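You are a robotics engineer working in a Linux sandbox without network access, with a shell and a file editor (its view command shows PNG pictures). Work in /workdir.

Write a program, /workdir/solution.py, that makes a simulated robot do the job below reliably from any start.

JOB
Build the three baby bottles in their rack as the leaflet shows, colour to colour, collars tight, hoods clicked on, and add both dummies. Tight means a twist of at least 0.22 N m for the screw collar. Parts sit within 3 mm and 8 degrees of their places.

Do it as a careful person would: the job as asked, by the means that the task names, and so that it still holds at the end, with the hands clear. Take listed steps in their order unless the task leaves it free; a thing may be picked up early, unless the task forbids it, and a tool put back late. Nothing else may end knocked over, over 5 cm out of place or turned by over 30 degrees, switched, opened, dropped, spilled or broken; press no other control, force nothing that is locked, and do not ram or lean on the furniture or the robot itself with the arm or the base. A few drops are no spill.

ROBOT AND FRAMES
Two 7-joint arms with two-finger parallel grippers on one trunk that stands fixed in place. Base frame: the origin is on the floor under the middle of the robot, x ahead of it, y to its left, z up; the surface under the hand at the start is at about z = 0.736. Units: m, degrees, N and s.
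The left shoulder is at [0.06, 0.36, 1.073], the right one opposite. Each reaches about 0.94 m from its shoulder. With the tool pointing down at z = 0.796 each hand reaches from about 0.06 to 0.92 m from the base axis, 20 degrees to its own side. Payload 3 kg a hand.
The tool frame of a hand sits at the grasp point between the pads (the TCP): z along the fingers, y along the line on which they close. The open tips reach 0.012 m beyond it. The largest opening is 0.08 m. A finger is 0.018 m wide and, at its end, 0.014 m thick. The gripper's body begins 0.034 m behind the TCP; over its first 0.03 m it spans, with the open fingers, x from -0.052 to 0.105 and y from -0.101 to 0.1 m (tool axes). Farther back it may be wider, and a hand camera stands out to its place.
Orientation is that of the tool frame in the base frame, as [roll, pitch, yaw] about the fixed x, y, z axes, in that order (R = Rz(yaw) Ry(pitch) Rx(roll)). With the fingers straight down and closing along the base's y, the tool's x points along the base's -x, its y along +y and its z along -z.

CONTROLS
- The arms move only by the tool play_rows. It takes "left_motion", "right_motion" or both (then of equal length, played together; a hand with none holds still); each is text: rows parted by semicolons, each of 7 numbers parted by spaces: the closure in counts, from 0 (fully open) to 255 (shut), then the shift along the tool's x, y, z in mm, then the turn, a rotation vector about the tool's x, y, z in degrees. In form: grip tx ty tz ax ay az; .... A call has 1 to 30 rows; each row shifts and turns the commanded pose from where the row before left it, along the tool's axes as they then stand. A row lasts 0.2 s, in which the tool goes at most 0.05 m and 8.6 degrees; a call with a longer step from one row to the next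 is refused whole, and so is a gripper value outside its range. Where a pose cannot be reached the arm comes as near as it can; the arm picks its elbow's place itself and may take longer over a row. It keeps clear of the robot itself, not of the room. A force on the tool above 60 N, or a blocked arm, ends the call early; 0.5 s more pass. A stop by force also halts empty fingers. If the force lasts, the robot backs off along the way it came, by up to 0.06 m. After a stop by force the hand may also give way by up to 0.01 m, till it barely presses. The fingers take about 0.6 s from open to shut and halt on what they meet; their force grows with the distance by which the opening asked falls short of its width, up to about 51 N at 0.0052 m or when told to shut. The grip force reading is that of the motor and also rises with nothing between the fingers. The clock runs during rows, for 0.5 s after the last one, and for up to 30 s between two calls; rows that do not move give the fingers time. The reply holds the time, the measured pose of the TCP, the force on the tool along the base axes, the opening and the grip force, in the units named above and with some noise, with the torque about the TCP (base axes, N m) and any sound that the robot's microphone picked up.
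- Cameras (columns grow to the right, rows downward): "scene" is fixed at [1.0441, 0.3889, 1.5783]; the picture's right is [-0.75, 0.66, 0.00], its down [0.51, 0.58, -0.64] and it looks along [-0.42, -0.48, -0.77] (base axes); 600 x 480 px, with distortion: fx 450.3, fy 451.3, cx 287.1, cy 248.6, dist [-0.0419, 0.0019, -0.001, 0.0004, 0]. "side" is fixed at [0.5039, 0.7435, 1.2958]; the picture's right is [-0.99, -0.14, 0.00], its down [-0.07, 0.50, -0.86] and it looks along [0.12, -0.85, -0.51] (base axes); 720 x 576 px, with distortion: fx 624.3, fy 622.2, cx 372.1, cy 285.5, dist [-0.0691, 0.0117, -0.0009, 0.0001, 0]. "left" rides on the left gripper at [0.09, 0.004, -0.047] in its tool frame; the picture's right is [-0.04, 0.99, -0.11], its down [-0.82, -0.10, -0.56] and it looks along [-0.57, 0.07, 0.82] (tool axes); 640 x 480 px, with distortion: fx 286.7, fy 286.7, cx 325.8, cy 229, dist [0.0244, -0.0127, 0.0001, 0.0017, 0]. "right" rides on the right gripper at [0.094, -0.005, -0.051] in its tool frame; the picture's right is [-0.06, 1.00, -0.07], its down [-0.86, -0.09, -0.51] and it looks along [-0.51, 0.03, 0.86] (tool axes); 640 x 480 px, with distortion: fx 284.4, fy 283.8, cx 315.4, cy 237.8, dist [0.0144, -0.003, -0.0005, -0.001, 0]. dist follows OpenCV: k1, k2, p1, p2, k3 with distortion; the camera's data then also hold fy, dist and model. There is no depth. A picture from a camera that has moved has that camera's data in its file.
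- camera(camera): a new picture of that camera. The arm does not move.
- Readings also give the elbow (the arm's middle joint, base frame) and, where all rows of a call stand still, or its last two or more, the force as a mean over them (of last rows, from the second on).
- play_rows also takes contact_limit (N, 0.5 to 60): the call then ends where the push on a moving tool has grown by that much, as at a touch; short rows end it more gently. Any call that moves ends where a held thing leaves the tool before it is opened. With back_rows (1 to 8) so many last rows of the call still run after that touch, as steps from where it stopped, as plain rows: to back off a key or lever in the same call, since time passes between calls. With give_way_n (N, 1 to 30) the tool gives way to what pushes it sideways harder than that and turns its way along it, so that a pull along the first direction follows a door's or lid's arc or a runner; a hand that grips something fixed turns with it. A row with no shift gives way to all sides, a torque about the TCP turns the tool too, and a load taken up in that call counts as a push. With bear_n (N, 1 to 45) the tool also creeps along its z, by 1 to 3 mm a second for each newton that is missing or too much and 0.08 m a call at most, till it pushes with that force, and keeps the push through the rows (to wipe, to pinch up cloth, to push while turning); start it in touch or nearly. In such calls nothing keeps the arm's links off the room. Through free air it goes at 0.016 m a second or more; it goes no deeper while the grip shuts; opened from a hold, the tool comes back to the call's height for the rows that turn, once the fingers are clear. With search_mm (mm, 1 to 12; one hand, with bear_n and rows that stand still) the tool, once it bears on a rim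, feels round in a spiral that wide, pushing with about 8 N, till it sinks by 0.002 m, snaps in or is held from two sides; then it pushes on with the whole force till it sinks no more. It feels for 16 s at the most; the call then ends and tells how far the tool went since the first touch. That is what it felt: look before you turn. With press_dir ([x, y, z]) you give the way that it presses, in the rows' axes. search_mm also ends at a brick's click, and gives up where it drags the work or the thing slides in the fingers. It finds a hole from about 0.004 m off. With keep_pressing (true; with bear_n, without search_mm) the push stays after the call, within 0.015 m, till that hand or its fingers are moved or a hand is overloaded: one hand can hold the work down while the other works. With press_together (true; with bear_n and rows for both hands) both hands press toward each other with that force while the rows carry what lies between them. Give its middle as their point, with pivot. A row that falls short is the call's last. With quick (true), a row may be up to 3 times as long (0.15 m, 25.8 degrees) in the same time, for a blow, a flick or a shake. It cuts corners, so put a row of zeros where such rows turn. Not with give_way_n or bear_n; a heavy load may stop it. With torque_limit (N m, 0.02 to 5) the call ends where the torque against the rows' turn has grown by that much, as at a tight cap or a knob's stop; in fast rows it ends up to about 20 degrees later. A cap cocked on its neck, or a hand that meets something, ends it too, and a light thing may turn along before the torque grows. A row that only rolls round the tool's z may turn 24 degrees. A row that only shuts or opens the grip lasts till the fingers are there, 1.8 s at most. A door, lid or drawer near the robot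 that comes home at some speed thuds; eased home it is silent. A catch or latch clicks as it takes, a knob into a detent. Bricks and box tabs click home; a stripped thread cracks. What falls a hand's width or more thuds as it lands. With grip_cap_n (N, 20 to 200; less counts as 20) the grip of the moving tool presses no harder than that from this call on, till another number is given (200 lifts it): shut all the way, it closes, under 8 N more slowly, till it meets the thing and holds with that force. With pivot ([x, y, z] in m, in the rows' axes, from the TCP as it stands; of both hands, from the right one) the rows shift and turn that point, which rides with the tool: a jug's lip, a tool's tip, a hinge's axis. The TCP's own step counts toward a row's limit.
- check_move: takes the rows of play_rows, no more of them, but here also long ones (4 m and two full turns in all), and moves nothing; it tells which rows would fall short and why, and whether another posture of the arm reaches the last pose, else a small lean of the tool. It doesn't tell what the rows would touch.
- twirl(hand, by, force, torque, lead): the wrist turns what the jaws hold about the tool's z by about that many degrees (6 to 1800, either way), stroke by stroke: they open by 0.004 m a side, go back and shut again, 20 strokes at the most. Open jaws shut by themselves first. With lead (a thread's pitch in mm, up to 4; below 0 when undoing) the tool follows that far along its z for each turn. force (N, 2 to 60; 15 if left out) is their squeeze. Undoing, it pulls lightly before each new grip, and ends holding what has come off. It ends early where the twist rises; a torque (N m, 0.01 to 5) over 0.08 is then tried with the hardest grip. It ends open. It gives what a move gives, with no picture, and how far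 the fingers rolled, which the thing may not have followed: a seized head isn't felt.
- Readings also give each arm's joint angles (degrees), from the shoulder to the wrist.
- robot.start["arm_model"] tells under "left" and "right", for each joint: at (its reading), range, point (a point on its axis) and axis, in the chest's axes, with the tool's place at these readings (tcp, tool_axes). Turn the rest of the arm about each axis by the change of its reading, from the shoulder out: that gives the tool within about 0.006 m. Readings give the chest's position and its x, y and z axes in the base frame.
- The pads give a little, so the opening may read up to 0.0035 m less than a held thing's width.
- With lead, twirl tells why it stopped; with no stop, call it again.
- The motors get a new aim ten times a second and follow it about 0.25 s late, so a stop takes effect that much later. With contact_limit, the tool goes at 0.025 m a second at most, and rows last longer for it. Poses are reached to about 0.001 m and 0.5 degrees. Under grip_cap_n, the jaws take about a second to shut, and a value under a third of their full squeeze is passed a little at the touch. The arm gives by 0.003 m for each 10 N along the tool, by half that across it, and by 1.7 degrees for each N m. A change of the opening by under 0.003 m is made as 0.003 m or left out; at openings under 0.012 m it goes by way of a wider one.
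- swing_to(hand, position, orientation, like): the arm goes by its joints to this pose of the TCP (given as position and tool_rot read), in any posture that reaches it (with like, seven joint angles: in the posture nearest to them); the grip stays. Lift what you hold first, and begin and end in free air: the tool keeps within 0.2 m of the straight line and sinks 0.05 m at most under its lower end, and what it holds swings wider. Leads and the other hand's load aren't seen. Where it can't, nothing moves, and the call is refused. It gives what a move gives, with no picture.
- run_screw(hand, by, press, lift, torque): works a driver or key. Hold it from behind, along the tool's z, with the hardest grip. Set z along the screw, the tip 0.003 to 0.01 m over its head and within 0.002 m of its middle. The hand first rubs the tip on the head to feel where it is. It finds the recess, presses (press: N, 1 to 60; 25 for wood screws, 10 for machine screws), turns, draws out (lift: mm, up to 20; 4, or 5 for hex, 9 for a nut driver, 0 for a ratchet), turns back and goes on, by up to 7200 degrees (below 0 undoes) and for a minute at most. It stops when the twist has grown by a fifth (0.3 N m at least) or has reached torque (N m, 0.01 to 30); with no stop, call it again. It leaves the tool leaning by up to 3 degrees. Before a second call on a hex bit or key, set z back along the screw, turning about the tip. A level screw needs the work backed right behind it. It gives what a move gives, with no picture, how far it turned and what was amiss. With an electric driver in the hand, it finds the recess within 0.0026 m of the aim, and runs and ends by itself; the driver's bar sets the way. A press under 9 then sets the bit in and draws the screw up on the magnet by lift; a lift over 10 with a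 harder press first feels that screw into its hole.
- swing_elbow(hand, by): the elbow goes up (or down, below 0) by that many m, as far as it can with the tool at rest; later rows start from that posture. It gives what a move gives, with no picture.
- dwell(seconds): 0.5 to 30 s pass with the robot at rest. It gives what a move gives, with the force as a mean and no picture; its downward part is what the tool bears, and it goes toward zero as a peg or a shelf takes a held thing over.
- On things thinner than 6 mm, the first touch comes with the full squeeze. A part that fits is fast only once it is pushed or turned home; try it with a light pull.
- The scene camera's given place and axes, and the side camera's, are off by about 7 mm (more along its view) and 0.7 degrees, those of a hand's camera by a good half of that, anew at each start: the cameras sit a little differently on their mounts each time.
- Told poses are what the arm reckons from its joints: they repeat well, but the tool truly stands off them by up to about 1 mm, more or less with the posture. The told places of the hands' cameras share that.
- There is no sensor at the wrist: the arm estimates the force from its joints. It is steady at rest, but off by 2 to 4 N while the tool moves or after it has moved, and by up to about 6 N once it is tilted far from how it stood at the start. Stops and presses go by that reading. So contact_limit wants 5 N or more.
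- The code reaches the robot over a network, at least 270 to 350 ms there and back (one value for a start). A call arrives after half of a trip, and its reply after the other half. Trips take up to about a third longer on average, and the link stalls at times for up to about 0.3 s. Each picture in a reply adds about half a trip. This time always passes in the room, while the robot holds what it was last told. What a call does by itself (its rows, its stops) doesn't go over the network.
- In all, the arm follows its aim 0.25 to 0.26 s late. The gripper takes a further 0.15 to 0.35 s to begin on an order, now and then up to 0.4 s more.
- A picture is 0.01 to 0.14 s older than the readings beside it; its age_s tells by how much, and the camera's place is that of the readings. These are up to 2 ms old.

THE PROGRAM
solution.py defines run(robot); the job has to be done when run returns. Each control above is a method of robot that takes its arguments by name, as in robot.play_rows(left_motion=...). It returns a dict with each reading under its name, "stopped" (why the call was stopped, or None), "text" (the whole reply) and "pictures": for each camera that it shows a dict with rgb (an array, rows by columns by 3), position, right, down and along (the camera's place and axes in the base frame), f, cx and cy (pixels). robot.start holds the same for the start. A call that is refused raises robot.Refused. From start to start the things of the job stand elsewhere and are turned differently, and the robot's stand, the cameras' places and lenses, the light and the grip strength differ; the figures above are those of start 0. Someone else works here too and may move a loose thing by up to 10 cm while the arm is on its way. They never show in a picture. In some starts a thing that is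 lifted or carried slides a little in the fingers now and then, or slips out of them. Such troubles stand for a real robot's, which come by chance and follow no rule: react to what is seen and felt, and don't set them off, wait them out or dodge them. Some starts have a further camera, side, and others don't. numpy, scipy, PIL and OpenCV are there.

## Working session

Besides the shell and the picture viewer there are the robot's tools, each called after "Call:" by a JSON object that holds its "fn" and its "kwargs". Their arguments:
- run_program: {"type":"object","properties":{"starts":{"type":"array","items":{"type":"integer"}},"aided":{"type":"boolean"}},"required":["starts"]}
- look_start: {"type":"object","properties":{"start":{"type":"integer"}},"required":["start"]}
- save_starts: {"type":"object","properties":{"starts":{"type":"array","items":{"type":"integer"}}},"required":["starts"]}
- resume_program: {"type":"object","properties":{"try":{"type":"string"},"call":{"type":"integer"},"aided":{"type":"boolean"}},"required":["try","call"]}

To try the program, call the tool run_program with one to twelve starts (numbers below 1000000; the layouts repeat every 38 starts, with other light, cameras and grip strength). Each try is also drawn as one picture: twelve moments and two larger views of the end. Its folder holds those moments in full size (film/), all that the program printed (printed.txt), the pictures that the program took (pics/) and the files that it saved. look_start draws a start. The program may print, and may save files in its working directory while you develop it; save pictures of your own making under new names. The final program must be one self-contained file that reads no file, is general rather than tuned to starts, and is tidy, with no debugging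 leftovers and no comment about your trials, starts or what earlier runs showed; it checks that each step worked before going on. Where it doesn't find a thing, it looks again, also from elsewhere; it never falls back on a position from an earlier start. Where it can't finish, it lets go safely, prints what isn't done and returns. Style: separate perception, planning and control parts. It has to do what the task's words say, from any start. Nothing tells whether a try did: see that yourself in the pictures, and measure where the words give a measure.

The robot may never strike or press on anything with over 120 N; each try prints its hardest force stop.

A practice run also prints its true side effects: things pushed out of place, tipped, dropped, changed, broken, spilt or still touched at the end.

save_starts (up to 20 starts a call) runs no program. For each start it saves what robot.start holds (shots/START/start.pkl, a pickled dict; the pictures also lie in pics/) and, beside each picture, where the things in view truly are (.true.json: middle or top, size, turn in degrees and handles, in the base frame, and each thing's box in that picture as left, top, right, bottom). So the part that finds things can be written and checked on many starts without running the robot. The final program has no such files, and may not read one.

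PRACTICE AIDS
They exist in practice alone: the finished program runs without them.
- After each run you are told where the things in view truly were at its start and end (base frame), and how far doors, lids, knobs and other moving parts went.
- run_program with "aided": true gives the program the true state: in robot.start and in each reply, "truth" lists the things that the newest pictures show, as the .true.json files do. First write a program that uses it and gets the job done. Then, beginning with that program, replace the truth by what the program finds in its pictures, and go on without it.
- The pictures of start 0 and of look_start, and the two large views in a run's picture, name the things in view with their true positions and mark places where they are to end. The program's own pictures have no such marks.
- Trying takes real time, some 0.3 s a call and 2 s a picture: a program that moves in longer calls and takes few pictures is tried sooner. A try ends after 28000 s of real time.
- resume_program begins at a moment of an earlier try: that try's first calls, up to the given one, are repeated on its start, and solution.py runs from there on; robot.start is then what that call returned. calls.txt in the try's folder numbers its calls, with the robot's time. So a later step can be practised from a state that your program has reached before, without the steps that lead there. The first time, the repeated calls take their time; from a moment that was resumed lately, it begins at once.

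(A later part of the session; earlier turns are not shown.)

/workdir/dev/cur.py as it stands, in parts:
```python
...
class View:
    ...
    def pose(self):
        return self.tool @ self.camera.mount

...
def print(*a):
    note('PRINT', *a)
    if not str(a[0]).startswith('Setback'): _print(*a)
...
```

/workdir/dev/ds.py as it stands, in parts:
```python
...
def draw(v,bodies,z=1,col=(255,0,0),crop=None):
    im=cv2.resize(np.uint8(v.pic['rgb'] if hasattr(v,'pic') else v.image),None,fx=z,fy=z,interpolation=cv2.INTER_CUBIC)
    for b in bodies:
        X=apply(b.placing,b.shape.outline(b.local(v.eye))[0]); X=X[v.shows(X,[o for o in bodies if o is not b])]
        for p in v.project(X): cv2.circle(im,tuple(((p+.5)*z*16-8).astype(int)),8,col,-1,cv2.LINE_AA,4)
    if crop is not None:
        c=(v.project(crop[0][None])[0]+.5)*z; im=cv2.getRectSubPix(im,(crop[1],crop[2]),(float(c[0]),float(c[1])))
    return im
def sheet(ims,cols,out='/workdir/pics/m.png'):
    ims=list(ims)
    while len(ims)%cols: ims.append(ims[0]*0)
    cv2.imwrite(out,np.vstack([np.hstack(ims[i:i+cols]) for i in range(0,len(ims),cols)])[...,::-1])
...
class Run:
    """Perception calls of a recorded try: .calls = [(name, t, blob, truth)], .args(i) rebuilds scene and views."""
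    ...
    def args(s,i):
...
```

View /workdir/pics/m.png

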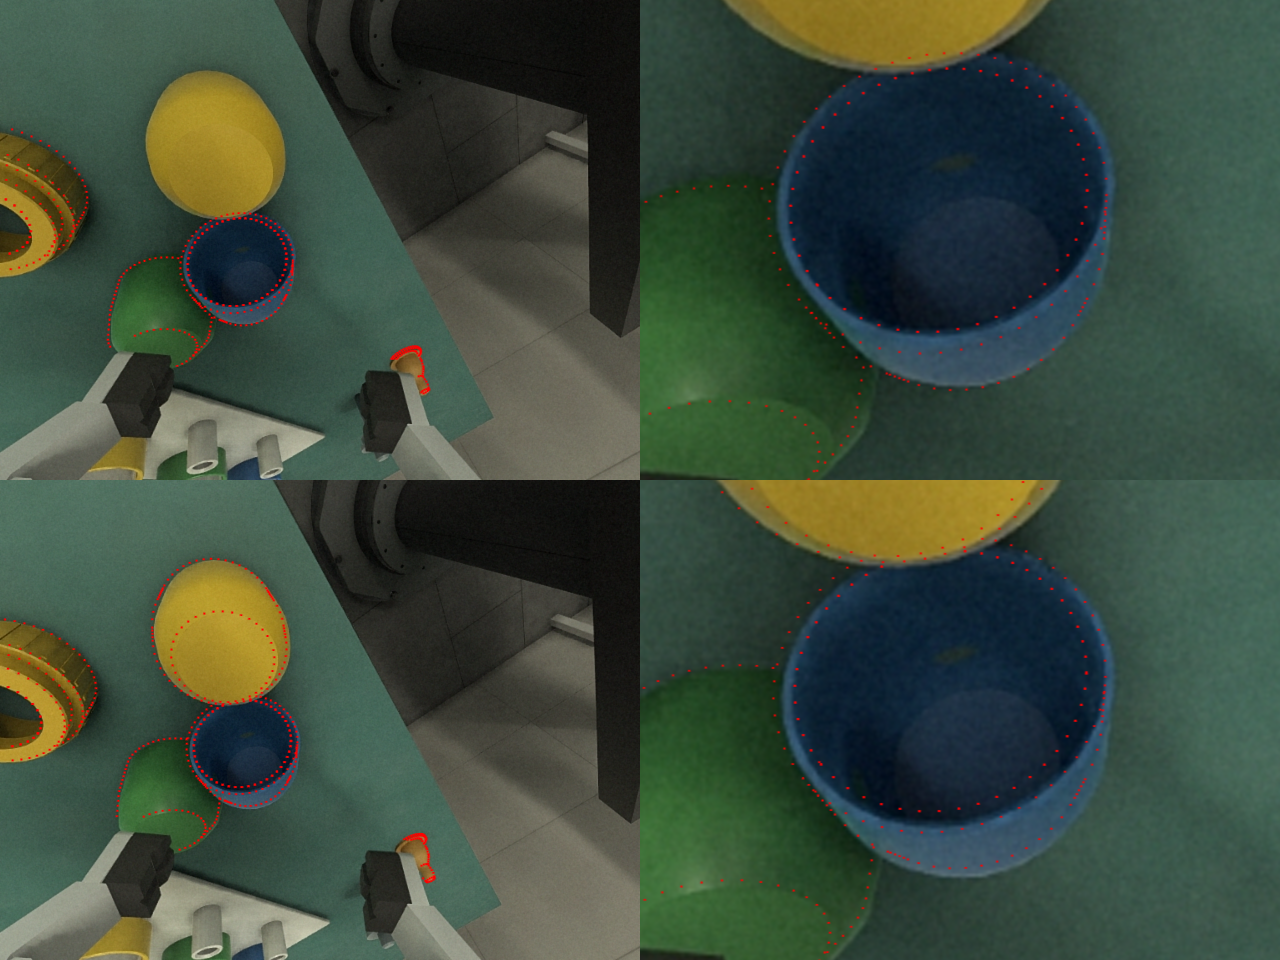

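```bash
cd /workdir; grep -h -B1 "the part is not where it was" runs/02[3-6]*/notes.txt | grep " track" | cut -c1-100; echo; cat runs/02[3-6]*/notes.txt | grep " track" | awk '{v=$NF; b=int(v*20); h[b]++} END{for(i=0;i<18;i++) printf "%.2f:%d ", i/20,h[i]; print ""}'; sed -n 1,135p src/p1a_shapes.py
```

```text
 982  track green hood [1.1 -1.1 0.4] 97.5 0.15
1118  track green hood [0.1 -1.4 -0.1] 97.3 0.15
1188  track green hood [0.2 -1.9 -0.0] 0.00 0.10
1052  track yellow hood [-0.0 0.1 0.0] 0.00 0.00
 666  track green collar [1.0 -0.1 -0.1] 0.00 0.13
 768  track green collar [0.5 -0.4 -0.0] 0.00 0.00
1142  track blue hood [0.0 0.0 0.0] 0.00 0.00
1192  track blue hood [0.0 0.0 0.0] 0.00 0.00
1242  track blue hood [0.0 0.0 0.0] 0.00 0.00
1292  track blue hood [0.0 0.0 0.0] 0.00 0.00
1342  track blue hood [0.0 0.0 0.0] 0.00 0.00
 229  track yellow bottle [1.0 1.6 -0.2] 43.0 0.00
 549  track vent [0.7 0.1 0.0] 180.0 0.23
 739  track vent [1.9 1.3 0.0] 180.0 0.25
 234  track blue bottle [0.6 0.8 0.0] 0.00 0.07
 390  track blue bottle [0.8 -0.8 -0.1] 0.00 0.12
1060  track green bottle [2.2 -2.9 -0.8] 0.00 0.26
1122  track green bottle [-0.5 0.0 0.2] 180.0 0.01
1428  track green bottle [-0.4 -1.9 -0.2] 0.00 0.12
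1562  track green bottle [0.4 -0.4 0.2] 180.0 0.11
1730  track green bottle [2.5 2.4 0.2] 180.0 0.14
1795  track yellow bottle [0.8 -2.1 -0.1] 0.00 0.12
1943  track yellow bottle [1.3 -1.5 0.0] 180.0 0.16
2255  track yellow bottle [0.8 -2.3 -0.1] 0.00 0.13
2390  track yellow bottle [2.4 -1.7 -1.1] 0.00 0.27
2532  track yellow bottle [0.8 0.4 -0.1] 180.0 0.20
3732  track dummy [-1.0 0.1 0.0] 0.00 0.08
4041  track dummy [-0.1 2.6 0.1] 0.00 0.10
4674  track blue bottle [1.6 -1.5 -0.3] 0.00 0.16
5113  track green bottle [0.2 0.7 0.0] 0.00 0.01
6948  track blue bottle [-0.9 -0.1 -0.0] 88.9 0.07
7094  track green bottle [0.9 0.3 0.0] 180.0 0.12
7233  track green bottle [-0.2 -1.5 0.2] 0.00 0.03
 335  track vent [-2.0 1.6 -0.0] 0.00 0.01
1395  track blue hood [-0.8 -0.7 -0.1] 0.00 0.06
1982  track vent [-1.4 -1.6 0.0] 180.0 0.25
2033  track vent [1.6 -1.7 0.0] 137.0 0.27
2081  track vent [2.0 2.1 0.0] 180.0 0.14
2267  track vent [2.0 0.3 0.0] 180.0 0.17
2398  track vent [0.9 -0.8 -0.0] 133.1 0.09
1182  track blue hood [-1.5 -0.0 0.7] 115.4 0.26
1305  track blue hood [-0.4 1.0 0.9] 117.4 0.25
1564  track blue hood [0.3 1.5 1.2] 116.1 0.26

0.00:48 0.05:17 0.10:39 0.15:62 0.20:51 0.25:91 0.30:153 0.35:201 0.40:183 0.45:219 0.50:417 0.55:406 0.60:314 0.65:184 0.70:55 0.75:8 0.80:0 0.85:0 


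# ----------------------------------------------------------------------------------------------
# Shapes
# ----------------------------------------------------------------------------------------------

BLUE, GREEN, YELLOW, ORANGE, PINK, GREY, WHITE, TABLE, PALE, DARK, OWN, ANY = range(12)
COLOUR_NAMES = {BLUE: "blue ", GREEN: "green ", YELLOW: "yellow "}


def revolve(radial, axial, angles):
    return np.stack(np.broadcast_arrays(radial * np.cos(angles), radial * np.sin(angles), axial), -1)


def evenly(start, end, spacing, least=1):
    count = max(least, round(abs(end - start) / spacing))
    return start + (np.arange(count) + 0.5) * (end - start) / count


class Lathe:
    """A turned solid, given by corners (radius, height, paint up to the next corner)."""

    def __init__(self, corners, at=(0, 0, 0)):
        self.at, corners = np.array(at, float), np.array(corners, float)
        self.starts, self.sides = corners[:-1, :2], np.diff(corners[:, :2], axis=0)
        normals = unit(self.sides[:, ::-1] * [1, -1])
        creases, skin, self.flanks = [], [], []
        for index, (start, side, normal) in enumerate(zip(self.starts, self.sides, normals)):
            if index:
                angles = evenly(0, 2 * np.pi, 2.5 / start[0], 12)
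                creases.append(np.stack([self.at + revolve(*start, angles), revolve(1, 0, angles + np.pi / 2),
                                         revolve(*normals[index - 1], angles), revolve(*normal, angles)], 1))
            if abs(normal[0]) > 0.15:
                self.flanks += [(*(start + share * side), *normal) for share in evenly(0, 1, 2.5 / norm(side))]
            for share in evenly(0, 1, 5 / norm(side)):
                radius, height = start + share * side
                angles = evenly(0, 2 * np.pi, 5 / radius, 6)
                skin.append(np.column_stack([self.at + revolve(radius, height, angles), revolve(*normal, angles),
                                             np.full(len(angles), corners[index, 2])]))
        self.creases, self.skin, self.flanks = np.concatenate(creases), np.concatenate(skin), np.array(self.flanks)

    def grazed(self, eye):
        """Points and tangents where the line of sight grazes the round flanks."""
        eye = eye - self.at
        radius, height, outward, upward = self.flanks.T
        cosine = (radius - upward * (eye[2] - height) / outward) / (norm(eye[:2]) + 1e-9)
        radius, height, outward, upward = self.flanks[abs(cosine) < 1].T
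        angles = np.arctan2(eye[1], eye[0]) + np.outer([-1, 1], np.arccos(cosine[abs(cosine) < 1]))
        return np.stack([self.at + revolve(radius, height, angles), revolve(-upward, outward, angles)], 2).reshape(-1, 2, 3)

    def hides(self, points, eye):
        rays, points = unit(eye - points), points - self.at
        rise = np.where(abs(self.sides[:, 1]) < 0.01, 0.01, self.sides[:, 1])
        slope = self.sides[:, 0] / rise
        radius, growth = self.starts[:, 0] + slope * (points[:, 2:] - self.starts[:, 1]), slope * rays[:, 2:]
        square = (rays[:, :2] ** 2).sum(1, keepdims=True) - growth ** 2 + 1e-12
        linear = (points[:, :2] * rays[:, :2]).sum(1, keepdims=True) - radius * growth
        root = linear ** 2 - square * ((points[:, :2] ** 2).sum(1, keepdims=True) - radius ** 2)
        way = (np.multiply.outer([-1, 1], np.sqrt(abs(root))) - linear) / square
        share = (points[:, 2:] + way * rays[:, 2:] - self.starts[:, 1]) / rise
        return ((root > 0) & (way > 0.5) & (abs(share - 0.5) <= 0.5)).any((0, 2))


class Block:
    """A cuboid, given by its spans along x, y and z."""

    def __init__(self, *spans, paint=ANY):
        self.spans, self.paint = np.sort(np.array(spans, float)), paint
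        self.corners = combinations(*self.spans).T

    def grid(self, fixed, spacing):
        return combinations(*[[span[fixed[axis]]] if axis in fixed else evenly(*span, spacing)
                              for axis, span in enumerate(self.spans)]).T

    @cached_property
    def creases(self):
        axes = np.eye(3)
        return np.concatenate([
            np.stack(np.broadcast_arrays(self.grid({one: first, other: second}, 6), axes[3 - one - other],
                                         (2 * first - 1) * axes[one], (2 * second - 1) * axes[other]), 1)
            for one, other in ((0, 1), (0, 2), (1, 2)) for first in (0, 1) for second in (0, 1)])

    @cached_property
    def skin(self):
        return np.array([(*point, *((2 * end - 1) * np.eye(3)[axis]), self.paint)
                         for axis in range(3) for end in (0, 1) for point in self.grid({axis: end}, 12)])

    def grazed(self, eye):
        return np.zeros((0, 2, 3))

    def hides(self, points, eye):
        ways = np.sort((self.spans - points[..., None]) / (unit(eye - points)[..., None] + 1e-12))
        enters, leaves = ways[..., 0].max(1), ways[..., 1].min(1)
        return (leaves > np.maximum(enters, 0.5)) & (enters < norm(eye - points))

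    def distance(self, points):
        beyond = abs(points - self.spans.mean(1)) - np.diff(self.spans)[:, 0] / 2
        return norm(np.maximum(beyond, 0)) + np.minimum(beyond.max(-1), 0)


class Shape:
    def __init__(self, *solids):
        self.solids = solids
        self.creases = np.concatenate([solid.creases for solid in solids])
        self.sharp = (self.creases[:, 2] * self.creases[:, 3]).sum(1) < 0.82
        skin = np.concatenate([solid.skin for solid in solids])
        self.points, self.normals, self.paints = skin[:, :3], skin[:, 3:6], skin[:, 6].astype(int)
        self.height, self.radius = self.creases[:, 0, 2].max(), norm(self.creases[:, 0, :2]).max()

    def hides(self, points, eye):
        return np.any([solid.hides(points, eye) for solid in self.solids], 0)

    def outline(self, eye):
        """Pairs of points, 0.1 mm apart, along all the edges that the eye can see."""
        facing = np.einsum("nkj,nj->nk", self.creases[:, 2:], eye - self.creases[:, 0]) > 0
        shown = np.where(self.sharp, facing.any(1), facing[:, 0] ^ facing[:, 1])
        edges = np.concatenate([self.creases[shown, :2]] + [solid.grazed(eye) for solid in self.solids])
        edges = edges[~self.hides(edges[:, 0], eye)]
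        return np.stack([edges[:, 0], edges[:, 0] + 0.1 * edges[:, 1]])


def tube(outer, inner, height, paint, at):
    return Lathe([(outer + 0.5, 0, ANY), (outer, 0, paint), (outer, height, paint), (inner, height, ANY),
                  (inner, 0, ANY), (inner - 0.5, 0, ANY)], at)


PLATE = 6.3
RINGS = {BLUE: (-90, 21, PLATE), GREEN: (0, 21, PLATE), YELLOW: (90, 21, PLATE)}
POSTS = [(-45, -33, PLATE), (45, -33, PLATE)]
LEAFLET_LEAN = 62
SHAPES = {
    "bottle": Shape(Lathe([(0, 0, ANY), (25, 0, ANY), (25, 80, ANY), (23, 86.1, ANY), (17.7, 90.3, ANY),
                           (17.6, 104.5, ANY), (14.7, 104.5, ANY), (14.7, 90, ANY)]),
                    Lathe([(25, 49.2, ANY), (25.1, 49.2, OWN), (25.1, 75.9, ANY), (25, 75.9, ANY)])),
    "vent": Shape(Lathe([(0, 0, ANY), (4.7, 0, PALE), (4.8, 39, PALE), (13.8, 39, PALE), (13.9, 44.5, ANY),
```

```bash
cd /workdir; sed -n 135,230p src/p1a_shapes.py; cat src/p2a_arm.py
```

```text
    "vent": Shape(Lathe([(0, 0, ANY), (4.7, 0, PALE), (4.8, 39, PALE), (13.8, 39, PALE), (13.9, 44.5, ANY),
                         (16.9, 44.7, ANY), (16.9, 47.9, PALE), (6.3, 47.9, PALE), (6.4, 58.3, ANY),
                         (5, 60.2, PALE), (0, 60.4, ANY)])),
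    "teat": Shape(Lathe([(0, 0, ORANGE), (17.3, 0, ANY), (17.3, 1.8, ORANGE), (12.6, 1.8, ORANGE),
                         (12.6, 10.4, ORANGE), (10.5, 17.1, ORANGE), (5.2, 24.1, ORANGE), (5.9, 31, ORANGE),
                         (4.2, 36.3, ORANGE), (0, 36.8, ANY)])),
    "collar": Shape(Lathe([(0, 0, DARK), (18, 0.1, ANY), (18, 0, OWN), (22.4, 0, OWN), (22.4, 16.5, OWN),
                           (19.4, 17.3, OWN), (19.4, 24.1, OWN), (13.2, 24.1, ANY), (13.2, 24, DARK), (0, 24, ANY)])),
    "hood": Shape(Lathe([(0, 0, DARK), (19.7, 0.1, ANY), (19.7, 0, OWN), (22.4, 0, OWN), (22.4, 16.6, OWN),
                         (20.5, 30.1, OWN), (15, 37.3, OWN), (0, 37.3, ANY)])),
    "dummy": Shape(Lathe([(0, 0, ORANGE), (3.1, 0, ORANGE), (5.3, 2.1, ORANGE), (6.6, 6.9, ORANGE),
                          (4.4, 18.5, ORANGE), (5.8, 25.4, PINK), (19.3, 25.4, PINK), (20.5, 26.9, PINK),
                          (19.3, 27.8, PINK), (8.3, 29.5, PALE), (8.3, 39.2, PALE), (6.6, 42.4, PALE),
                          (0, 42.4, ANY)])),
    "rack": Shape(Block((-127.3, 127.3), (-60.4, 60.4), (2, PLATE), paint=WHITE),
                  *[tube(29.8, 25.7, 20.7, colour, at) for colour, at in RINGS.items()],
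                  *[tube(10.9, 7.2, 28.2, ANY, at) for at in POSTS]),
    "strip": Shape(Block((-137.5, 137.5), (-27.6, 27.6), (0, 3.7)),
                   *[tube(8.7, 5.7, 40.5, ANY, (x, 0, 3.7)) for x in (-114, -57, 0)],
                   *[tube(10.8, 7.1, 29, ANY, (x, 0, 3.7)) for x in (57, 114)]),
    "leaflet": Shape(Block((0, 305), (-216, 216), (-0.5, 0), paint=WHITE)),
}
PAINTS = {"vent": GREY, "teat": ORANGE, "dummy": PINK}
SEAT_HEIGHTS = {"bottle": 6.8, "vent": 67, "teat": 115.7, "collar": 100.3, "hood": 119, "dummy": 9.8}
THREAD_START, THREAD_PITCH = 106.6, 4
SOFT = {"teat": 0.717, "hood": 0.94}  # what a grip leaves of their width, at least
BULGE = np.array([-0.27, 1, 0.1])  # how a squashed part's three sizes go with its width
GUIDES = {"vent": "bottle", "teat": "vent", "collar": "bottle", "hood": "collar"}  # what each part centres on
FALLEN_TILTS = {"bottle": (90, 180), "vent": (75, 132, 180), "teat": (110,), "collar": (90, 111, 180),
                "hood": (90, 113, 180), "dummy": (61, 131, 180)}


def hand_blocks(gap):
    """The finger tips, finger roots, palm, housing, camera and wrist in the tool frame."""
    fingers = [Block((-width, width), (side * gap / 2, side * (gap / 2 + thickness)), span)
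               for width, thickness, span in ((9, 14, (-10, 12)), (11, 27, (-34, -10))) for side in (-1, 1)]
    return fingers + [Block((-20, 20), (-103, 103), (-60, -34)), Block((-25, 25), (-104, 104), (-100, -60)),
                      Block((-33, 33), (-104, 104), (-145, -100)), Block((-53, -25), (-16, 16), (-84, -41)),
                      Block((25, 80), (-8, 8), (-90, -55)), Block((68, 112), (-24, 24), (-76, -31)),
                      Block((-46, 46), (-46, 46), (-260, -110))]


@dataclass(eq=False)
class Body:
    kind: str
    pose: np.ndarray
    scale: float = 1.0
    colour: int = ANY
    squash: float = 1.0  # what a grip leaves of its width along y

    @property
    def stretch(self):
        return self.scale * self.squash ** BULGE

    @property
    def shape(self):
        return SHAPES[self.kind]

    @property
    def name(self):
        return COLOUR_NAMES.get(self.colour, "") + self.kind

    @property
    def placing(self):
        return self.pose * [*self.stretch, 1]

    @property
    def centre(self):
        return self.at(self.shape.height / 2)

    @property
    def size(self):
        return self.scale * np.hypot(self.shape.radius, self.shape.height / 2)

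    @property
    def points(self):
        return apply(self.placing, self.shape.points)

    def at(self, height):
        return self.pose[:3, 3] + self.scale * height * self.pose[:3, 2]

    def local(self, points):
        return (points - self.pose[:3, 3]) @ self.pose[:3, :3] / self.stretch

    def hides(self, points, eye):
        hidden = norm(np.cross(unit(points - eye), self.centre - eye)) < self.size
        if hidden.any():
            hidden[hidden] = self.shape.hides(self.local(points[hidden]), self.local(eye))
        return hidden

    def moved(self, change):
        return replace(self, pose=change @ self.pose)


# ----------------------------------------------------------------------------------------------
# Planning
# ----------------------------------------------------------------------------------------------

HOVER, DRAG = 60, 50
TOP_GRIPS = {"bottle": (93.5, 35.2), "vent": (50.2, 12.7), "teat": (4, 25.2), "collar": (7.5, 44.8),
             "hood": (7, 44.8), "dummy": (31, 16.6)}  # how far down the finger tips go, and the width there
CROWN_GRIPS = {**TOP_GRIPS, "teat": (26, 11.8), "collar": (19.5, 38.8), "hood": (23, 43)}  # leave the lower half free
RING = (6, 59.6)  # the same for sliding the rack
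SIDE_GRIPS = {"bottle": [(45, 50), (10, 50)], "vent": [(46, 33.8), (12, 9.4)], "teat": [(4, 34.6)], "collar": [(6, 44.8)],
              "hood": [(8, 44.8)], "dummy": [(27, 41), (7, 13.2)]}  # heights and widths for taking a fallen part
ENTRIES = {"bottle": 21, "vent": 45, "teat": 13, "collar": 46, "hood": 35, "dummy": 25}  # how deep each goes in
FOREARM = Block((-380, 55), (-120, 120), (-58, 58))


class Arm:
    """Kinematics of one arm, with its elbow kept upright."""

    def __init__(self, start, side):
        model = start["arm_model"][side]
        chest = frame(1000 * np.array(start["chest position"]), squared_up(np.array(start["chest axes"]).T))
        self.at = np.array(model["at"])
        self.points = apply(chest, 1000 * np.array(model["point"]))
        self.axes = unit(np.array(model["axis"]) @ chest[:3, :3].T)
        self.tool = chest @ frame(1000 * np.array(model["tcp"]), squared_up(np.array(model["tool_axes"]).T))
        self.shoulder = self.points[0]
        self.low, self.high = np.array(model["range"]).T + [[15], [-15]]
        self.low[3], self.low[5] = 42, 14  # a straight elbow or wrist makes the arm swing about
        self.high[3] += 9
        self.missed = []  # poses that the arm has turned out not to reach

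    def forward(self, joints):
        """Tool poses, joint points and joint axes for rows of joint angles."""
        link, points, axes = frame(np.zeros((len(joints), 3))), [], []
        for point, axis, angle in zip(self.points, self.axes, (joints - self.at).T):
            points.append(link[:, :3, :3] @ point + link[:, :3, 3])
            axes.append(link[:, :3, :3] @ axis)
            spin = rotation(angle[:, None] * axis)
            link = link @ frame(point - spin @ point, spin)
        return link @ self.tool, np.stack(points, 1), np.stack(axes, 1)

    def solve(self, poses):
        """Joint angles for the poses, and by how many degrees they keep off the limits."""
        out = poses[:, :3, 3] - 200 * poses[:, :3, 2] - self.shoulder
        joints = np.tile([0.0, 20, 0, 100, 0, 60, -45], (len(poses), 1))
        joints[:, 0] = np.degrees(np.arctan2(out[:, 1], out[:, 0])) * self.axes[0, 2]
        for _ in range(20):
            tool, points, axes = self.forward(joints)
            twist = Rotation.from_matrix(poses[:, :3, :3] @ tool[:, :3, :3].transpose(0, 2, 1)).as_rotvec()
            error = np.hstack([(poses[:, :3, 3] - tool[:, :3, 3]) / 200, twist])
            slopes = np.concatenate([np.cross(axes, tool[:, None, :3, 3] - points) / 200, axes], 2)
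            slopes[:, 2] = 0
            damped = slopes.transpose(0, 2, 1) @ slopes + 1e-3 * np.eye(6)
            joints += np.degrees(slopes @ np.linalg.solve(damped, error[..., None]))[..., 0].clip(-30, 30)
            joints[:, 6] = (joints[:, 6] + 225) % 360 - 225
            joints[:, [3, 5]] = np.maximum(joints[:, [3, 5]], self.low[[3, 5]] - 8)
        off_other_shoulder = norm(points[:, 4, :2] - self.shoulder[:2] * [1, -1])
        spare = np.minimum(np.minimum(joints - self.low, self.high - joints).min(1), (off_other_shoulder - 310) / 4)
        for missed in self.missed:
            spare[norm(step_between(missed, poses) * [1, 1, 0.3, 3, 3, 3]) < 50] = -90
        return joints, np.where(norm(error) < 0.003, spare, -90)

    def forearm(self, joints):
        """Frames at the wrist, with x along the forearm and y along the wrist's hinge."""
        _, points, axes = self.forward(joints)
        along = unit(points[:, 4] - points[:, 3])
        upward = unit(np.cross(along, axes[:, 5]))
        return frame(points[:, 4], np.stack([along, np.cross(upward, along), upward], -1))

    def sweep(self, start, end):
        """Tool poses, close together, along the even joint motion between two postures."""
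        joints = np.linspace(start, end, 2 + int(abs(end - start).max() / 2))
        return self.forward(joints)[0], joints

    def drawn_in(self, pose, least=-3):
        """The pose, brought toward the shoulder as far as it takes to reach it."""
        inward = unit((self.shoulder - pose[:3, 3]) * [1, 1, 0])
        poses = frame(np.outer([*range(0, 300, 10), *range(-10, -150, -10)], inward)) @ pose
        return poses[np.argmax(self.solve(poses)[1] > least)]
```

```bash
cd /workdir; cat src/p2b_plan.py
```

```text
def line(start, end, stride, swing):
    """Poses along the straight way to the end, at most that far apart."""
    step = step_between(start, end)
    count = int(max(norm(step[:3]) / stride, norm(step[3:]) / swing)) + 1
    return start @ motion(np.outer(np.arange(1, count + 1) / count, step))


def thinned(poses):
    """As few of the poses as full-length rows allow."""
    kept = [poses[0]]
    for pose, following in zip(poses[1:], poses[2:]):
        step = step_between(kept[-1], following)
        if norm(step[:3]) > 47 or norm(step[3:]) > 8.2:
            kept.append(pose)
    return kept + [poses[-1]]


def least_turn(axis, wanted):
    """The least turn that brings one direction to the other."""
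    return rotation(unit(np.cross(axis, wanted)) * np.degrees(np.arccos(np.clip(axis @ wanted, -1, 1))))


def lowered_onto(held, tool, target):
    """The tool pose that brings the held part to the target, with the least turn."""
    return frame(target.pose[:3, 3], least_turn(held.pose[:3, 2], target.pose[:3, 2])) @ frame(-held.pose[:3, 3]) @ tool


def spun(pose, point, angles):
    """The pose turned round the vertical through the point."""
    return frame(point) @ turn("z", angles) @ frame(-point) @ pose


def lean_cost(lean):
    return abs(lean) / 6 + lean ** 2 / 200 if abs(lean) < 66 else np.inf


@dataclass(eq=False)
class Grip:
    """A tool pose in a part's frame."""
    pose: np.ndarray
    lean: float
    width: float


def top_grip(place, scale, lean):
    tips, width = scale * np.array(place)
    height = tips + 12 * abs(np.cos(np.radians(lean))) + 9 * abs(np.sin(np.radians(lean)))
    return Grip(shift(z=height) @ DOWN @ turn("y", lean), lean, width)


def top_grips(part):
    return [top_grip(TOP_GRIPS[part.kind], part.scale, lean)
            for size in (0, 5, 10, 15, *range(20, 93, 8)) for lean in {size, -size}]


def crown_grip(part, lean=0):
    return top_grip(CROWN_GRIPS[part.kind], part.scale, lean)


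def side_grips(part):
    return [Grip(shift(z=height) @ DOWN @ turn("y", lean) @ shift(z=min(-4, width / 2 - 13.5)), lean, width)
            for height, width in part.scale * np.array(SIDE_GRIPS[part.kind])
            for size in range(60, 181, 10) for lean in (size, -size)]


def finger_tips(lean):
    """The tool pose at which the shut finger tips bear on the origin."""
    return DOWN @ turn("y", lean) @ shift(7 * np.sign(lean), 0, -12)


def hand_points(gap):
    return np.vstack([points for block in hand_blocks(gap) for points in (block.creases[:, 0], block.skin[:, :3])])


def takeovers(load, gap):
    """Tool poses in a hand's frame, and their costs, at which the other hand can take the load by its crown."""
    crown = crown_grip(load)
    poses = load.pose @ turn("z", np.arange(0, 360, 15)) @ crown.pose
    points = apply(np.linalg.inv(poses), np.vstack([hand_points(gap), hand_points(gap + 10)]))
    room = np.min([block.distance(points).min(1) for play in (-3, 12) for block in hand_blocks(crown.width + play)], 0)
    return poses[room > 3.5], 150 / room[room > 3.5].clip(max=15)


@dataclass
class Approach:
    """How the hand comes down to a body."""
    cost: float = np.inf
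    body: Body = None
    pose: np.ndarray = None
    opening: float = 80


@dataclass
class Transfer:
    cost: float
    hand: object
    grip: Grip
    pick: Approach
    place: Approach


class Planner:
    SPINS = np.arange(0, 360, 10)

    def __init__(self, scene, hands):
        self.scene, self.hands = scene, hands

    def obstacles(self, hand, but=(), parked=True):
        """Points on everything that the hand has to keep off, the other arm included."""
        other = next(other for other in self.hands if other is not hand)
        pose = self.home(other) if parked else other.pose
        forearm = other.arm.forearm(other.arm.solve(pose[None])[0] if parked else other.joints[None])[0]
        points = np.vstack([self.scene.walls, *[body.points for body in self.scene.bodies(but)],
                            *[apply(pose, block.creases[:, 0]) for block in hand_blocks(80)],
                            apply(forearm, FOREARM.skin[::5, :3])])
        points = points[np.argsort(-points[:, 2])]
        return points[np.unique(points // 6, axis=0, return_index=True)[1]]

    def clearance(self, arm, poses, joints, blocks, obstacles, floor):
        """How far, up to 30, the blocks on the tool and the forearm stay from the obstacles and the floor."""
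        rooms = []
        for frames, block in [(poses, block) for block in blocks] + [(arm.forearm(joints), FOREARM)]:
            corners = apply(frames, block.corners)
            near = ((obstacles > corners.min((0, 1)) - 30) & (obstacles < corners.max((0, 1)) + 30)).all(1)
            room = block.distance(apply(np.linalg.inv(frames), obstacles[near])).min(1, initial=30)
            rooms.append((room, corners[..., 2].min(1) - floor))
        rooms = np.array(rooms)
        rooms[:2] *= [[3], [12]]  # the finger tips may come that many times closer
        return rooms.min((0, 1))

    def costs(self, hand, poses, gap, rise, obstacles, slack=0):
        """How awkward it is to come down to each pose from that far above; infinite if it can't be done."""
        joints, spare = hand.arm.solve(np.concatenate([poses, shift(z=rise) @ poses]))
        joints, spare = joints[:len(poses)], spare.reshape(2, -1).min(0)
        costs, able = np.full(len(poses), np.inf), spare > -6 - slack
        if able.any():
            room = self.clearance(hand.arm, poses[able], joints[able], hand_blocks(gap), obstacles, self.scene.level)
            costs[able] = (np.where(room > 3.5 - slack, 250 / room.clip(1, 25) - 10, np.inf)
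                           + np.interp(spare[able], (-6, 0, 5, 15), (80, 20, 6, 0))
                           + abs(joints[able, 6] + 30) / 40 + abs(joints[able, 4]) / 15)
        return costs

    def approach(self, hand, body, grip, obstacles):
        """The best way to come down to the body with that grip."""
        if tilt_of(body.pose) < 1:
            heading = np.degrees(np.arctan2(*self.scene.rack.pose[1::-1, 0]))
            places = spun(body.pose, body.centre, heading + self.SPINS)
        else:
            places = body.pose @ turn("z", self.SPINS)
            places = places[abs(places[:, 2, 1]) < 0.35]
        best, poses, points = Approach(), places @ grip.pose, apply(np.linalg.inv(body.pose @ grip.pose), body.points)
        if all(block.distance(points).min() > 3 for block in hand_blocks(0)[4:]):
            for extra, play in ((0, 16), (4, 9)):
                if best.cost > extra + 8:
                    costs = extra + self.costs(hand, poses, grip.width + play, HOVER, obstacles) + 30 * abs(poses[:, 2, 1])
                    if costs.min() < best.cost:
                        index = costs.argmin()
                        best = Approach(costs[index], replace(body, pose=places[index]), poses[index], grip.width + play)
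        return best

    def access(self, body):
        """How awkward it is for the better hand to get at an upright body."""
        best, obstacles = np.inf, cache(lambda hand: self.obstacles(hand, but=[body]))
        for grip, hand in itertools.product(top_grips(body), self.hands):
            if lean_cost(grip.lean) < best - 8:
                best = min(best, lean_cost(grip.lean) + self.approach(hand, body, grip, obstacles(hand)).cost)
        return best

    def transfer(self, parts, grips, targets, support=()):
        """The best way to take one of the parts to one of the targets (cost, body), or None."""
        gone = [*support, *parts[:len(parts) == 1]]
        obstacles = cache(lambda hand, body: self.obstacles(hand, but=[body] if body in parts else gone))
        approach = cache(lambda hand, body, grip: self.approach(hand, body, grip, obstacles(hand, body)))
        options = [(price + 3 * hand.parked + sum(lean_cost(abs(grip.lean) - tilt_of(body.pose)) for body in (part, target)),
                    hand, grip, part, target)
                   for hand, grip, part, (price, target) in itertools.product(self.hands, grips, parts, targets)]
        best, bound = None, np.inf
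        for cost, hand, grip, part, target in sorted(options, key=lambda option: option[0]):
            for body in (part, target):
                if cost < bound:
                    cost += approach(hand, body, grip).cost
            if cost < bound:
                best, bound = Transfer(cost, hand, grip, approach(hand, part, grip), approach(hand, target, grip)), cost - 3
        return best

    def to_seat(self, parts, step):
        seat = self.scene.seat(step)
        grips = [grip for grip in top_grips(seat) if grip.lean > -30 or step.kind == "dummy"]  # the camera has to see the rack
        return self.transfer(parts, grips, [(0, seat)], step.below[-1:])

    def delivery(self, hand, target, support=()):
        """The tool pose, as near as may be to the present one, that brings the hand's load to the target, or None."""
        angles = self.SPINS - 180
        poses = spun(lowered_onto(hand.load.moved(hand.pose), hand.pose, target), target.centre, angles)
        costs = self.costs(hand, poses, hand.gap + 9, 40, self.obstacles(hand, but=support), slack=2)
        costs += abs(angles) / 5 + 30 * (angles != 0)
        return poses[costs.argmin()] if costs.min() < np.inf else None

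    def refuge(self, hand, origin):
        """Where the hand's load can be set down: where it came from, else upright or as it hangs on a free spot."""
        hanging = hand.load.moved(frame(rotation=least_turn(hand.pose[:3, 2], DOWN[:3, 2])) @ hand.pose)
        places = self.free_places(hanging, 8)
        places += [resting(hanging.moved(frame(place.centre - hanging.centre)), self.scene.level) for place in places]
        for place in [origin] * bool(tilt_of(origin.pose) < 1) + places + [origin]:
            pose = self.delivery(hand, place)
            if pose is not None:
                return Approach(0, place, pose, hand.width + 14)
        raise Setback("there is no place to set the part down")

    def free_places(self, part, count):
        """The part standing on free spots of the table, as near as may be to both arms."""
        spots, places = self.scene.free_spots, []
        taken = np.vstack([body.points[::3, :2] for body in self.scene.bodies(but=[part])])
        room = np.array([norm(taken - spot).min() for spot in spots])
        merit = 2 * np.minimum(room, 120) - np.max([norm(spots - hand.arm.shoulder[:2]) for hand in self.hands], 0)
        for spot in spots[room > 55][np.argsort(-merit[room > 55])]:
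            if len(places) < count and all(norm(spot - place.centre[:2]) > 70 for place in places):
                places.append(Body(part.kind, shift(*spot, self.scene.level), part.scale, part.colour))
        return places

    def way_stations(self, part, step):
        """The part standing on free spots, each with the cost of taking it on to its seat."""
        later = Planner(self.scene.foreseen(step), self.hands)
        plans = {place: later.to_seat([place], later.scene.steps[self.scene.steps.index(step)])
                 for place in self.free_places(part, 4)}
        return [(plan.cost, place) for place, plan in plans.items() if plan]

    def handover(self, part, targets):
        """Two transfers, or None: one hand picks up the fallen part, the other takes it over and stands it on a target."""
        best, bound, crown = None, np.inf, crown_grip(part)
        for giver, taker in itertools.permutations(self.hands):
            obstacles = self.obstacles(taker, but=[part])
            places = [(price, self.approach(taker, target, crown, obstacles)) for price, target in targets]
            price, place = min(places, key=lambda option: option[0] + option[1].cost, default=(0, Approach()))
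            obstacles = self.obstacles(giver, but=[part])
            for grip in sorted(side_grips(part), key=lambda grip: lean_cost(abs(grip.lean) - tilt_of(part.pose))):
                cost = price + place.cost + lean_cost(abs(grip.lean) - tilt_of(part.pose))
                if cost + 10 < bound and cost + 10 + (pick := self.approach(giver, part, grip, obstacles)).cost < bound:
                    cost += pick.cost + min(takeovers(replace(part, pose=np.linalg.inv(grip.pose)), grip.width)[1], default=np.inf)
                    if cost < bound:
                        best, bound = (Transfer(cost, giver, grip, pick, None), Transfer(cost, taker, crown, None, place)), cost
        return best

    def meeting(self, giver, taker):
        """The tool poses of both hands for passing the load from one to the other in mid-air."""
        x, y, height, yaw, lean, roll = combinations((420, 520), (-70, 0, 70), (230, 330), (-25, 0, 25), (0, 30, 60, 85),
                                                     range(0, 360, 30))
        given = (shift(x, y, self.scene.level + height) @ turn("z", 90 * giver.sign + yaw) @ turn("y", lean)
                 @ DOWN @ turn("z", roll))
        relative, prices = takeovers(giver.load, giver.gap)
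        pointing = given[:, :3, :3] @ -giver.load.pose[:3, 2]
        given = given[(pointing[:, 2] < 0.2) & (giver.sign * pointing[:, 1] > abs(pointing[:, 0]) - 0.05)]
        costs = self.costs(giver, given, 80, 0, self.obstacles(giver))
        good = [index for index in np.argsort(costs)[:60] if costs[index] < np.inf]
        taken = (given[good, None] @ relative).reshape(-1, 4, 4)
        if len(taken):
            costs = (costs[good, None] + prices).ravel() + np.max(
                [self.costs(taker, taken @ shift(z=-back), 80, 0, self.obstacles(taker)) for back in (0, HOVER)], 0)
        if not len(taken) or costs.min() == np.inf:
            raise Setback("the other hand can't take the part over")
        return given[good[costs.argmin() // len(relative)]], taken[costs.argmin()]

    def drag(self, part):
        """The hand, and the first and last tool pose, for dragging the part into the open by the shut finger tips; or None."""
        points, options = part.points, []
        top = points[points[:, 2] > points[:, 2].max() - 2.5].mean(0)
        around = np.vstack([body.points for body in self.scene.bodies(but=[part])])
        around = around[(around[:, 2] > points[:, 2].min() + 4) & (around[:, 2] < top[2])]
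        for heading in range(0, 360, 15):
            into_way = np.linalg.inv(frame(part.centre) @ turn("z", heading))
            way, sides, ahead = revolve(DRAG, 0, np.radians(heading)), apply(into_way, points)[:, 1], apply(into_way, around)
            aside = ahead[(ahead[:, 0] > 3) & (ahead[:, 0] < DRAG + 20), 1]
            squeeze = np.minimum(aside - sides.min(), sides.max() - aside).max(initial=0)
            room = norm((around - part.centre - way)[:, :2]).min(initial=80)
            astray = norm(self.scene.free_spots - (part.centre + way)[:2]).min() + abs(part.centre[0] + way[0] - 550) / 5
            options.append((8 * squeeze - room + astray, way))
        best, bound = None, np.inf
        for (price, way), hand in itertools.product(sorted(options, key=lambda option: option[0])[:5], self.hands):
            obstacles = self.obstacles(hand, but=[part])
            for lean in (0, 15, -15, 30, -30, 45, -45, 60, -60):
                if price + lean_cost(lean) < bound:
                    poses = frame(top) @ turn("z", self.SPINS) @ finger_tips(lean)
                    costs = price + lean_cost(lean) + np.max([self.costs(hand, frame(share * way) @ poses, 0, HOVER, obstacles)
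                                                              for share in (0, 0.33, 0.67, 1)], 0) / 3
                    if costs.min() < bound:
                        best, bound = (hand, poses[costs.argmin()], frame(way) @ poses[costs.argmin()]), costs.min()
        return best

    def hemmed_in(self, step):
        """The loose parts for this step that the hands won't get at once the steps before it are done."""
        later = Planner(self.scene.foreseen(step), self.hands)
        return [part for part in self.scene.parts_for(step) if norm(part.centre - self.scene.rack.centre) < 260
                and tilt_of(part.pose) < 1 and later.access(part) > 45]

    def rack_shift(self):
        """A short slide of the rack, or none, that lets the hands get at both posts beside the finished bottles."""
        def awkwardness(offset):
            later = Planner(self.scene.foreseen(self.scene.steps[-2], offset), self.hands)
            return sum(min(later.access(later.scene.seat(step)), 200) for step in self.scene.steps[-2:])

        rack, options = self.scene.rack, [(awkwardness(np.zeros(3)), np.zeros(3))]
        if options[0][0] > 110:
            around = np.vstack([body.points for body in (self.scene.strip, *self.scene.leaflet, *self.scene.loose)])
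            for offset in revolve(42, 0, np.radians(np.arange(120, 241, 20))):
                in_the_way = rack.shape.solids[0].distance(rack.local(around - offset)).min() < 4
                options.append((awkwardness(offset) + 30 + 60 * in_the_way, offset))
        note("shift", *[cost for cost, _ in options])  # dev
        return min(options, key=lambda option: option[0])[1]

    def stroke(self, place, grip_at, gap, but=()):
        """The hand and the longest clockwise run of tool poses, grip_at(lean) each, round an upright place."""
        options = []
        for lean, hand in itertools.product((0, -10, 10, -20, 20, -30, 30), self.hands):
            if lean and options and min(option[0] for option in options) < abs(lean):
                break
            poses = place @ turn("z", -self.SPINS) @ grip_at(lean)
            costs = self.costs(hand, poses, gap, 45, self.obstacles(hand, but))
            for first in range(36):
                run = list(itertools.takewhile(lambda index: costs[index] < 45, (first + np.arange(25)) % 36))
                if len(run) > 4:
                    cost = abs(lean) + 250 / len(run) - 10 + costs[run].mean() + 3 * hand.parked
                    options.append((cost, hand, poses[run]))
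        if not options:
            raise Setback("no hand gets at it")
        return min(options, key=lambda option: option[0])[1:]

    def route(self, hand, goal, gap):
        """Tool poses that lead up, across and down to the goal without touching anything, or None."""
        arm, obstacles = hand.arm, self.obstacles(hand, parked=False)
        blocks = hand_blocks(max(gap, hand.gap)) + [Block((-9, 9), (-gap / 2, gap / 2), (-34, 12))]
        if hand.load:
            blocks.append(Block(*zip(hand.load.points.min(0), hand.load.points.max(0))))
        floor = self.scene.level + (115 if any(not step.placed for step in self.scene.steps[:3]) else 65)

        def climbs(pose):
            options = []
            for rise in (0, 30, 60, 100, 150, 210, 280):
                top = arm.drawn_in(shift(z=rise) @ pose) if rise else pose
                poses = np.concatenate([[pose], line(pose, top, 15, 4)])
                joints = arm.solve(poses)[0]
                room = self.clearance(arm, poses, joints, blocks, obstacles, self.scene.level)
                if room.min() > min(room[0] - 3, 10):
                    options.append((rise, top, joints[-1]))
            return options

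        best = (0, None)
        for up, down in sorted(itertools.product(climbs(hand.pose), climbs(goal)), key=lambda pair: pair[0][0] + pair[1][0]):
            poses, joints = arm.sweep(up[2], down[2])
            room = self.clearance(arm, poses, joints, blocks, obstacles, floor).min()
            if room > best[0]:
                best = (room, [up[1]] * bool(up[0]) + thinned(poses)[1:-1] + [down[1]] * bool(down[0]) + [goal])
            if room > 16:
                break
        return best[1] if best[0] > 4 else None

    def home(self, hand):
        """Where the hand waits while the other one works."""
        outward = np.clip(hand.sign * self.scene.middle - 60, 0, 180) / 5.5
        return frame(hand.arm.shoulder) @ turn("z", hand.sign * outward) @ shift(370, 0, 150) @ DOWN

    def survey(self, hand, nudge):
        """Tool poses from which the hand's camera overlooks its half of the table, from above the leaflet."""
        poses = []
        for x, y, yaw, lean in ((450, 90, 0, 20), (460, 360, 20, 20), (620, 330, 95, 30), (770, 360, 150, 32), (720, 110, 165, 32)):
            attitude = turn("z", -hand.sign * yaw) @ DOWN @ turn("y", lean)
            eye = np.array([x + nudge, self.scene.middle + 30 + hand.sign * (y + nudge), self.scene.level + 420])
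            poses.append(hand.arm.drawn_in(frame(eye - (attitude @ hand.camera.mount)[:3, 3]) @ attitude))
        return [pose for pose, spare in zip(poses, hand.arm.solve(np.array(poses))[1]) if spare > -8]

    def viewpoints(self, hand, target, count, turning=360):
        """Tool poses, unlike each other and well above all parts, from which the camera sees the target."""
        yaw, lean, distance, aside = combinations(range(0, 360, 20), (-20, 0, 20), (260, 330, 400), (0, -0.25))
        attitudes = turn("z", yaw) @ DOWN @ turn("y", lean)
        cameras = attitudes @ hand.camera.mount
        sights = cameras[:, :3, 2] + aside[:, None] * cameras[:, :3, 1]
        poses = frame(target - distance[:, None] * sights - cameras[:, :3, 3]) @ attitudes
        joints, spare = hand.arm.solve(poses)
        room = self.clearance(hand.arm, poses, joints, hand_blocks(80), self.obstacles(hand), self.scene.level + 130)
        able = np.flatnonzero((spare > 5) & (room > 25) & (abs(joints[:, 6] - hand.joints[6]) < turning))
        if not len(able):
            return []
        traits, chosen = (poses[:, :3, :3] * [1, 1, 3]).reshape(-1, 9), [able[distance[able].argmin()]]
        while len(chosen) < min(count, len(able)):
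            chosen.append(able[np.argmax(norm(traits[able, None] - traits[chosen]).min(1) / distance[able])])
        chosen.sort(key=lambda index: joints[index, 6], reverse=bool(hand.joints[6] > joints[chosen, 6].mean()))
        return list(poses[chosen])
```

```bash
cd /workdir/dev; grep -h -E "DRAG| touch| dragged" ../runs/026_start19/notes.txt ../runs/026_start14/notes.txt | cut -c1-130; cat > k2.py <<'EOF'
from ds import *
ims=[]
for run,ts in (('026_start19',(505,545)),):
  R=Run(run)
  for t in ts:
    i=min((i for i,c in enumerate(R.calls) if c[0]=='track'),key=lambda i:abs(R.calls[i][1]-t)); (sc,part,views),k=R.args(i)
    print(R.calls[i][1],part.name,part.centre,part.pose[:3,2])
    ims.append(draw(views[0],[part],1))
sheet(ims,2)
EOF
python3 k2.py
```

```text
 492 DRAG vent right [707.7 -234.8 785.6] [0.0 -50.0 0.0] 30.0
 514  touch [0.8 -0.3 0.7] [-0.6 0.0 1.9]
 518  dragged [0.3 1.1 -1.9] [-1.4 0.9 1.8]
 531 DRAG vent right [708.3 -234.8 785.0] [12.9 -48.3 0.0] 30.0
 555  touch [1.0 0.5 1.6] [0.3 1.5 1.6]
 559  dragged [-1.2 0.2 -1.4] [-0.2 1.0 -0.2]
 572 DRAG vent right [708.1 -234.9 785.1] [12.9 -48.3 0.0] 30.0
 595  touch [0.4 0.1 1.4] [0.4 0.3 2.0]
 600  dragged [-0.8 -0.1 -1.7] [-0.2 0.4 1.4]
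 612 DRAG vent right [708.0 -235.0 785.3] [12.9 -48.3 0.0] 30.0
 637  touch [0.7 0.0 0.9] [-0.2 0.8 3.1]
 641  dragged [-0.6 -0.1 -1.9] [-1.5 2.0 0.8]
 653 DRAG vent right [707.6 -234.9 784.7] [12.9 -48.3 0.0] 30.0
 677  touch [0.9 0.4 2.1] [-0.3 1.5 2.5]
 681  dragged [-0.6 1.0 -1.2] [-1.2 1.0 1.4]
 521 DRAG vent right [765.1 -291.5 787.8] [-48.3 12.9 0.0] 0.00
 571  touch [1.2 0.1 0.7] [0.1 -0.9 1.1]
 575  dragged [-0.3 0.1 -1.1] [1.1 -0.3 0.4]
 592 DRAG vent right [765.2 -291.7 786.8] [-48.3 12.9 0.0] 0.00
 611  touch [0.7 -0.1 1.9] [0.0 -0.6 1.0]
 615  dragged [-1.0 0.8 0.0] [1.3 -2.6 -1.0]
 632 DRAG vent right [752.3 -291.2 787.6] [-48.3 -12.9 0.0] 0.00
 668  touch [0.7 -0.4 0.9] [-0.8 -2.1 2.1]
 672  dragged [-0.7 0.6 -1.0] [0.7 -1.0 0.6]
 693 DRAG vent right [732.6 -300.2 787.5] [-43.3 -25.0 0.0] 0.00
 731  touch [0.2 -0.0 1.2] [1.0 -2.0 1.3]
 735  dragged [-0.5 0.5 -0.2] [-0.1 -0.7 1.2]
1342 DRAG yellow collar right [730.3 -86.5 798.9] [12.9 48.3 0.0] 0.00
1392  touch [0.3 0.4 -0.3] [-0.3 -1.9 2.1]
1396  dragged [-0.8 0.5 -1.0] [-1.5 -2.0 3.2]
1410 DRAG yellow collar right [726.9 -88.5 798.5] [12.9 48.3 0.0] 0.00
1438  touch [0.8 0.8 0.2] [0.2 -2.6 1.2]
1443  dragged [-1.8 -0.2 -1.6] [-0.7 -0.6 4.1]
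505.1 vent [ 710.61 -246.44  750.64] [-0.23  0.94  0.26]
546.8 vent [ 711.06 -246.86  750.21] [-0.22  0.95  0.24]
```

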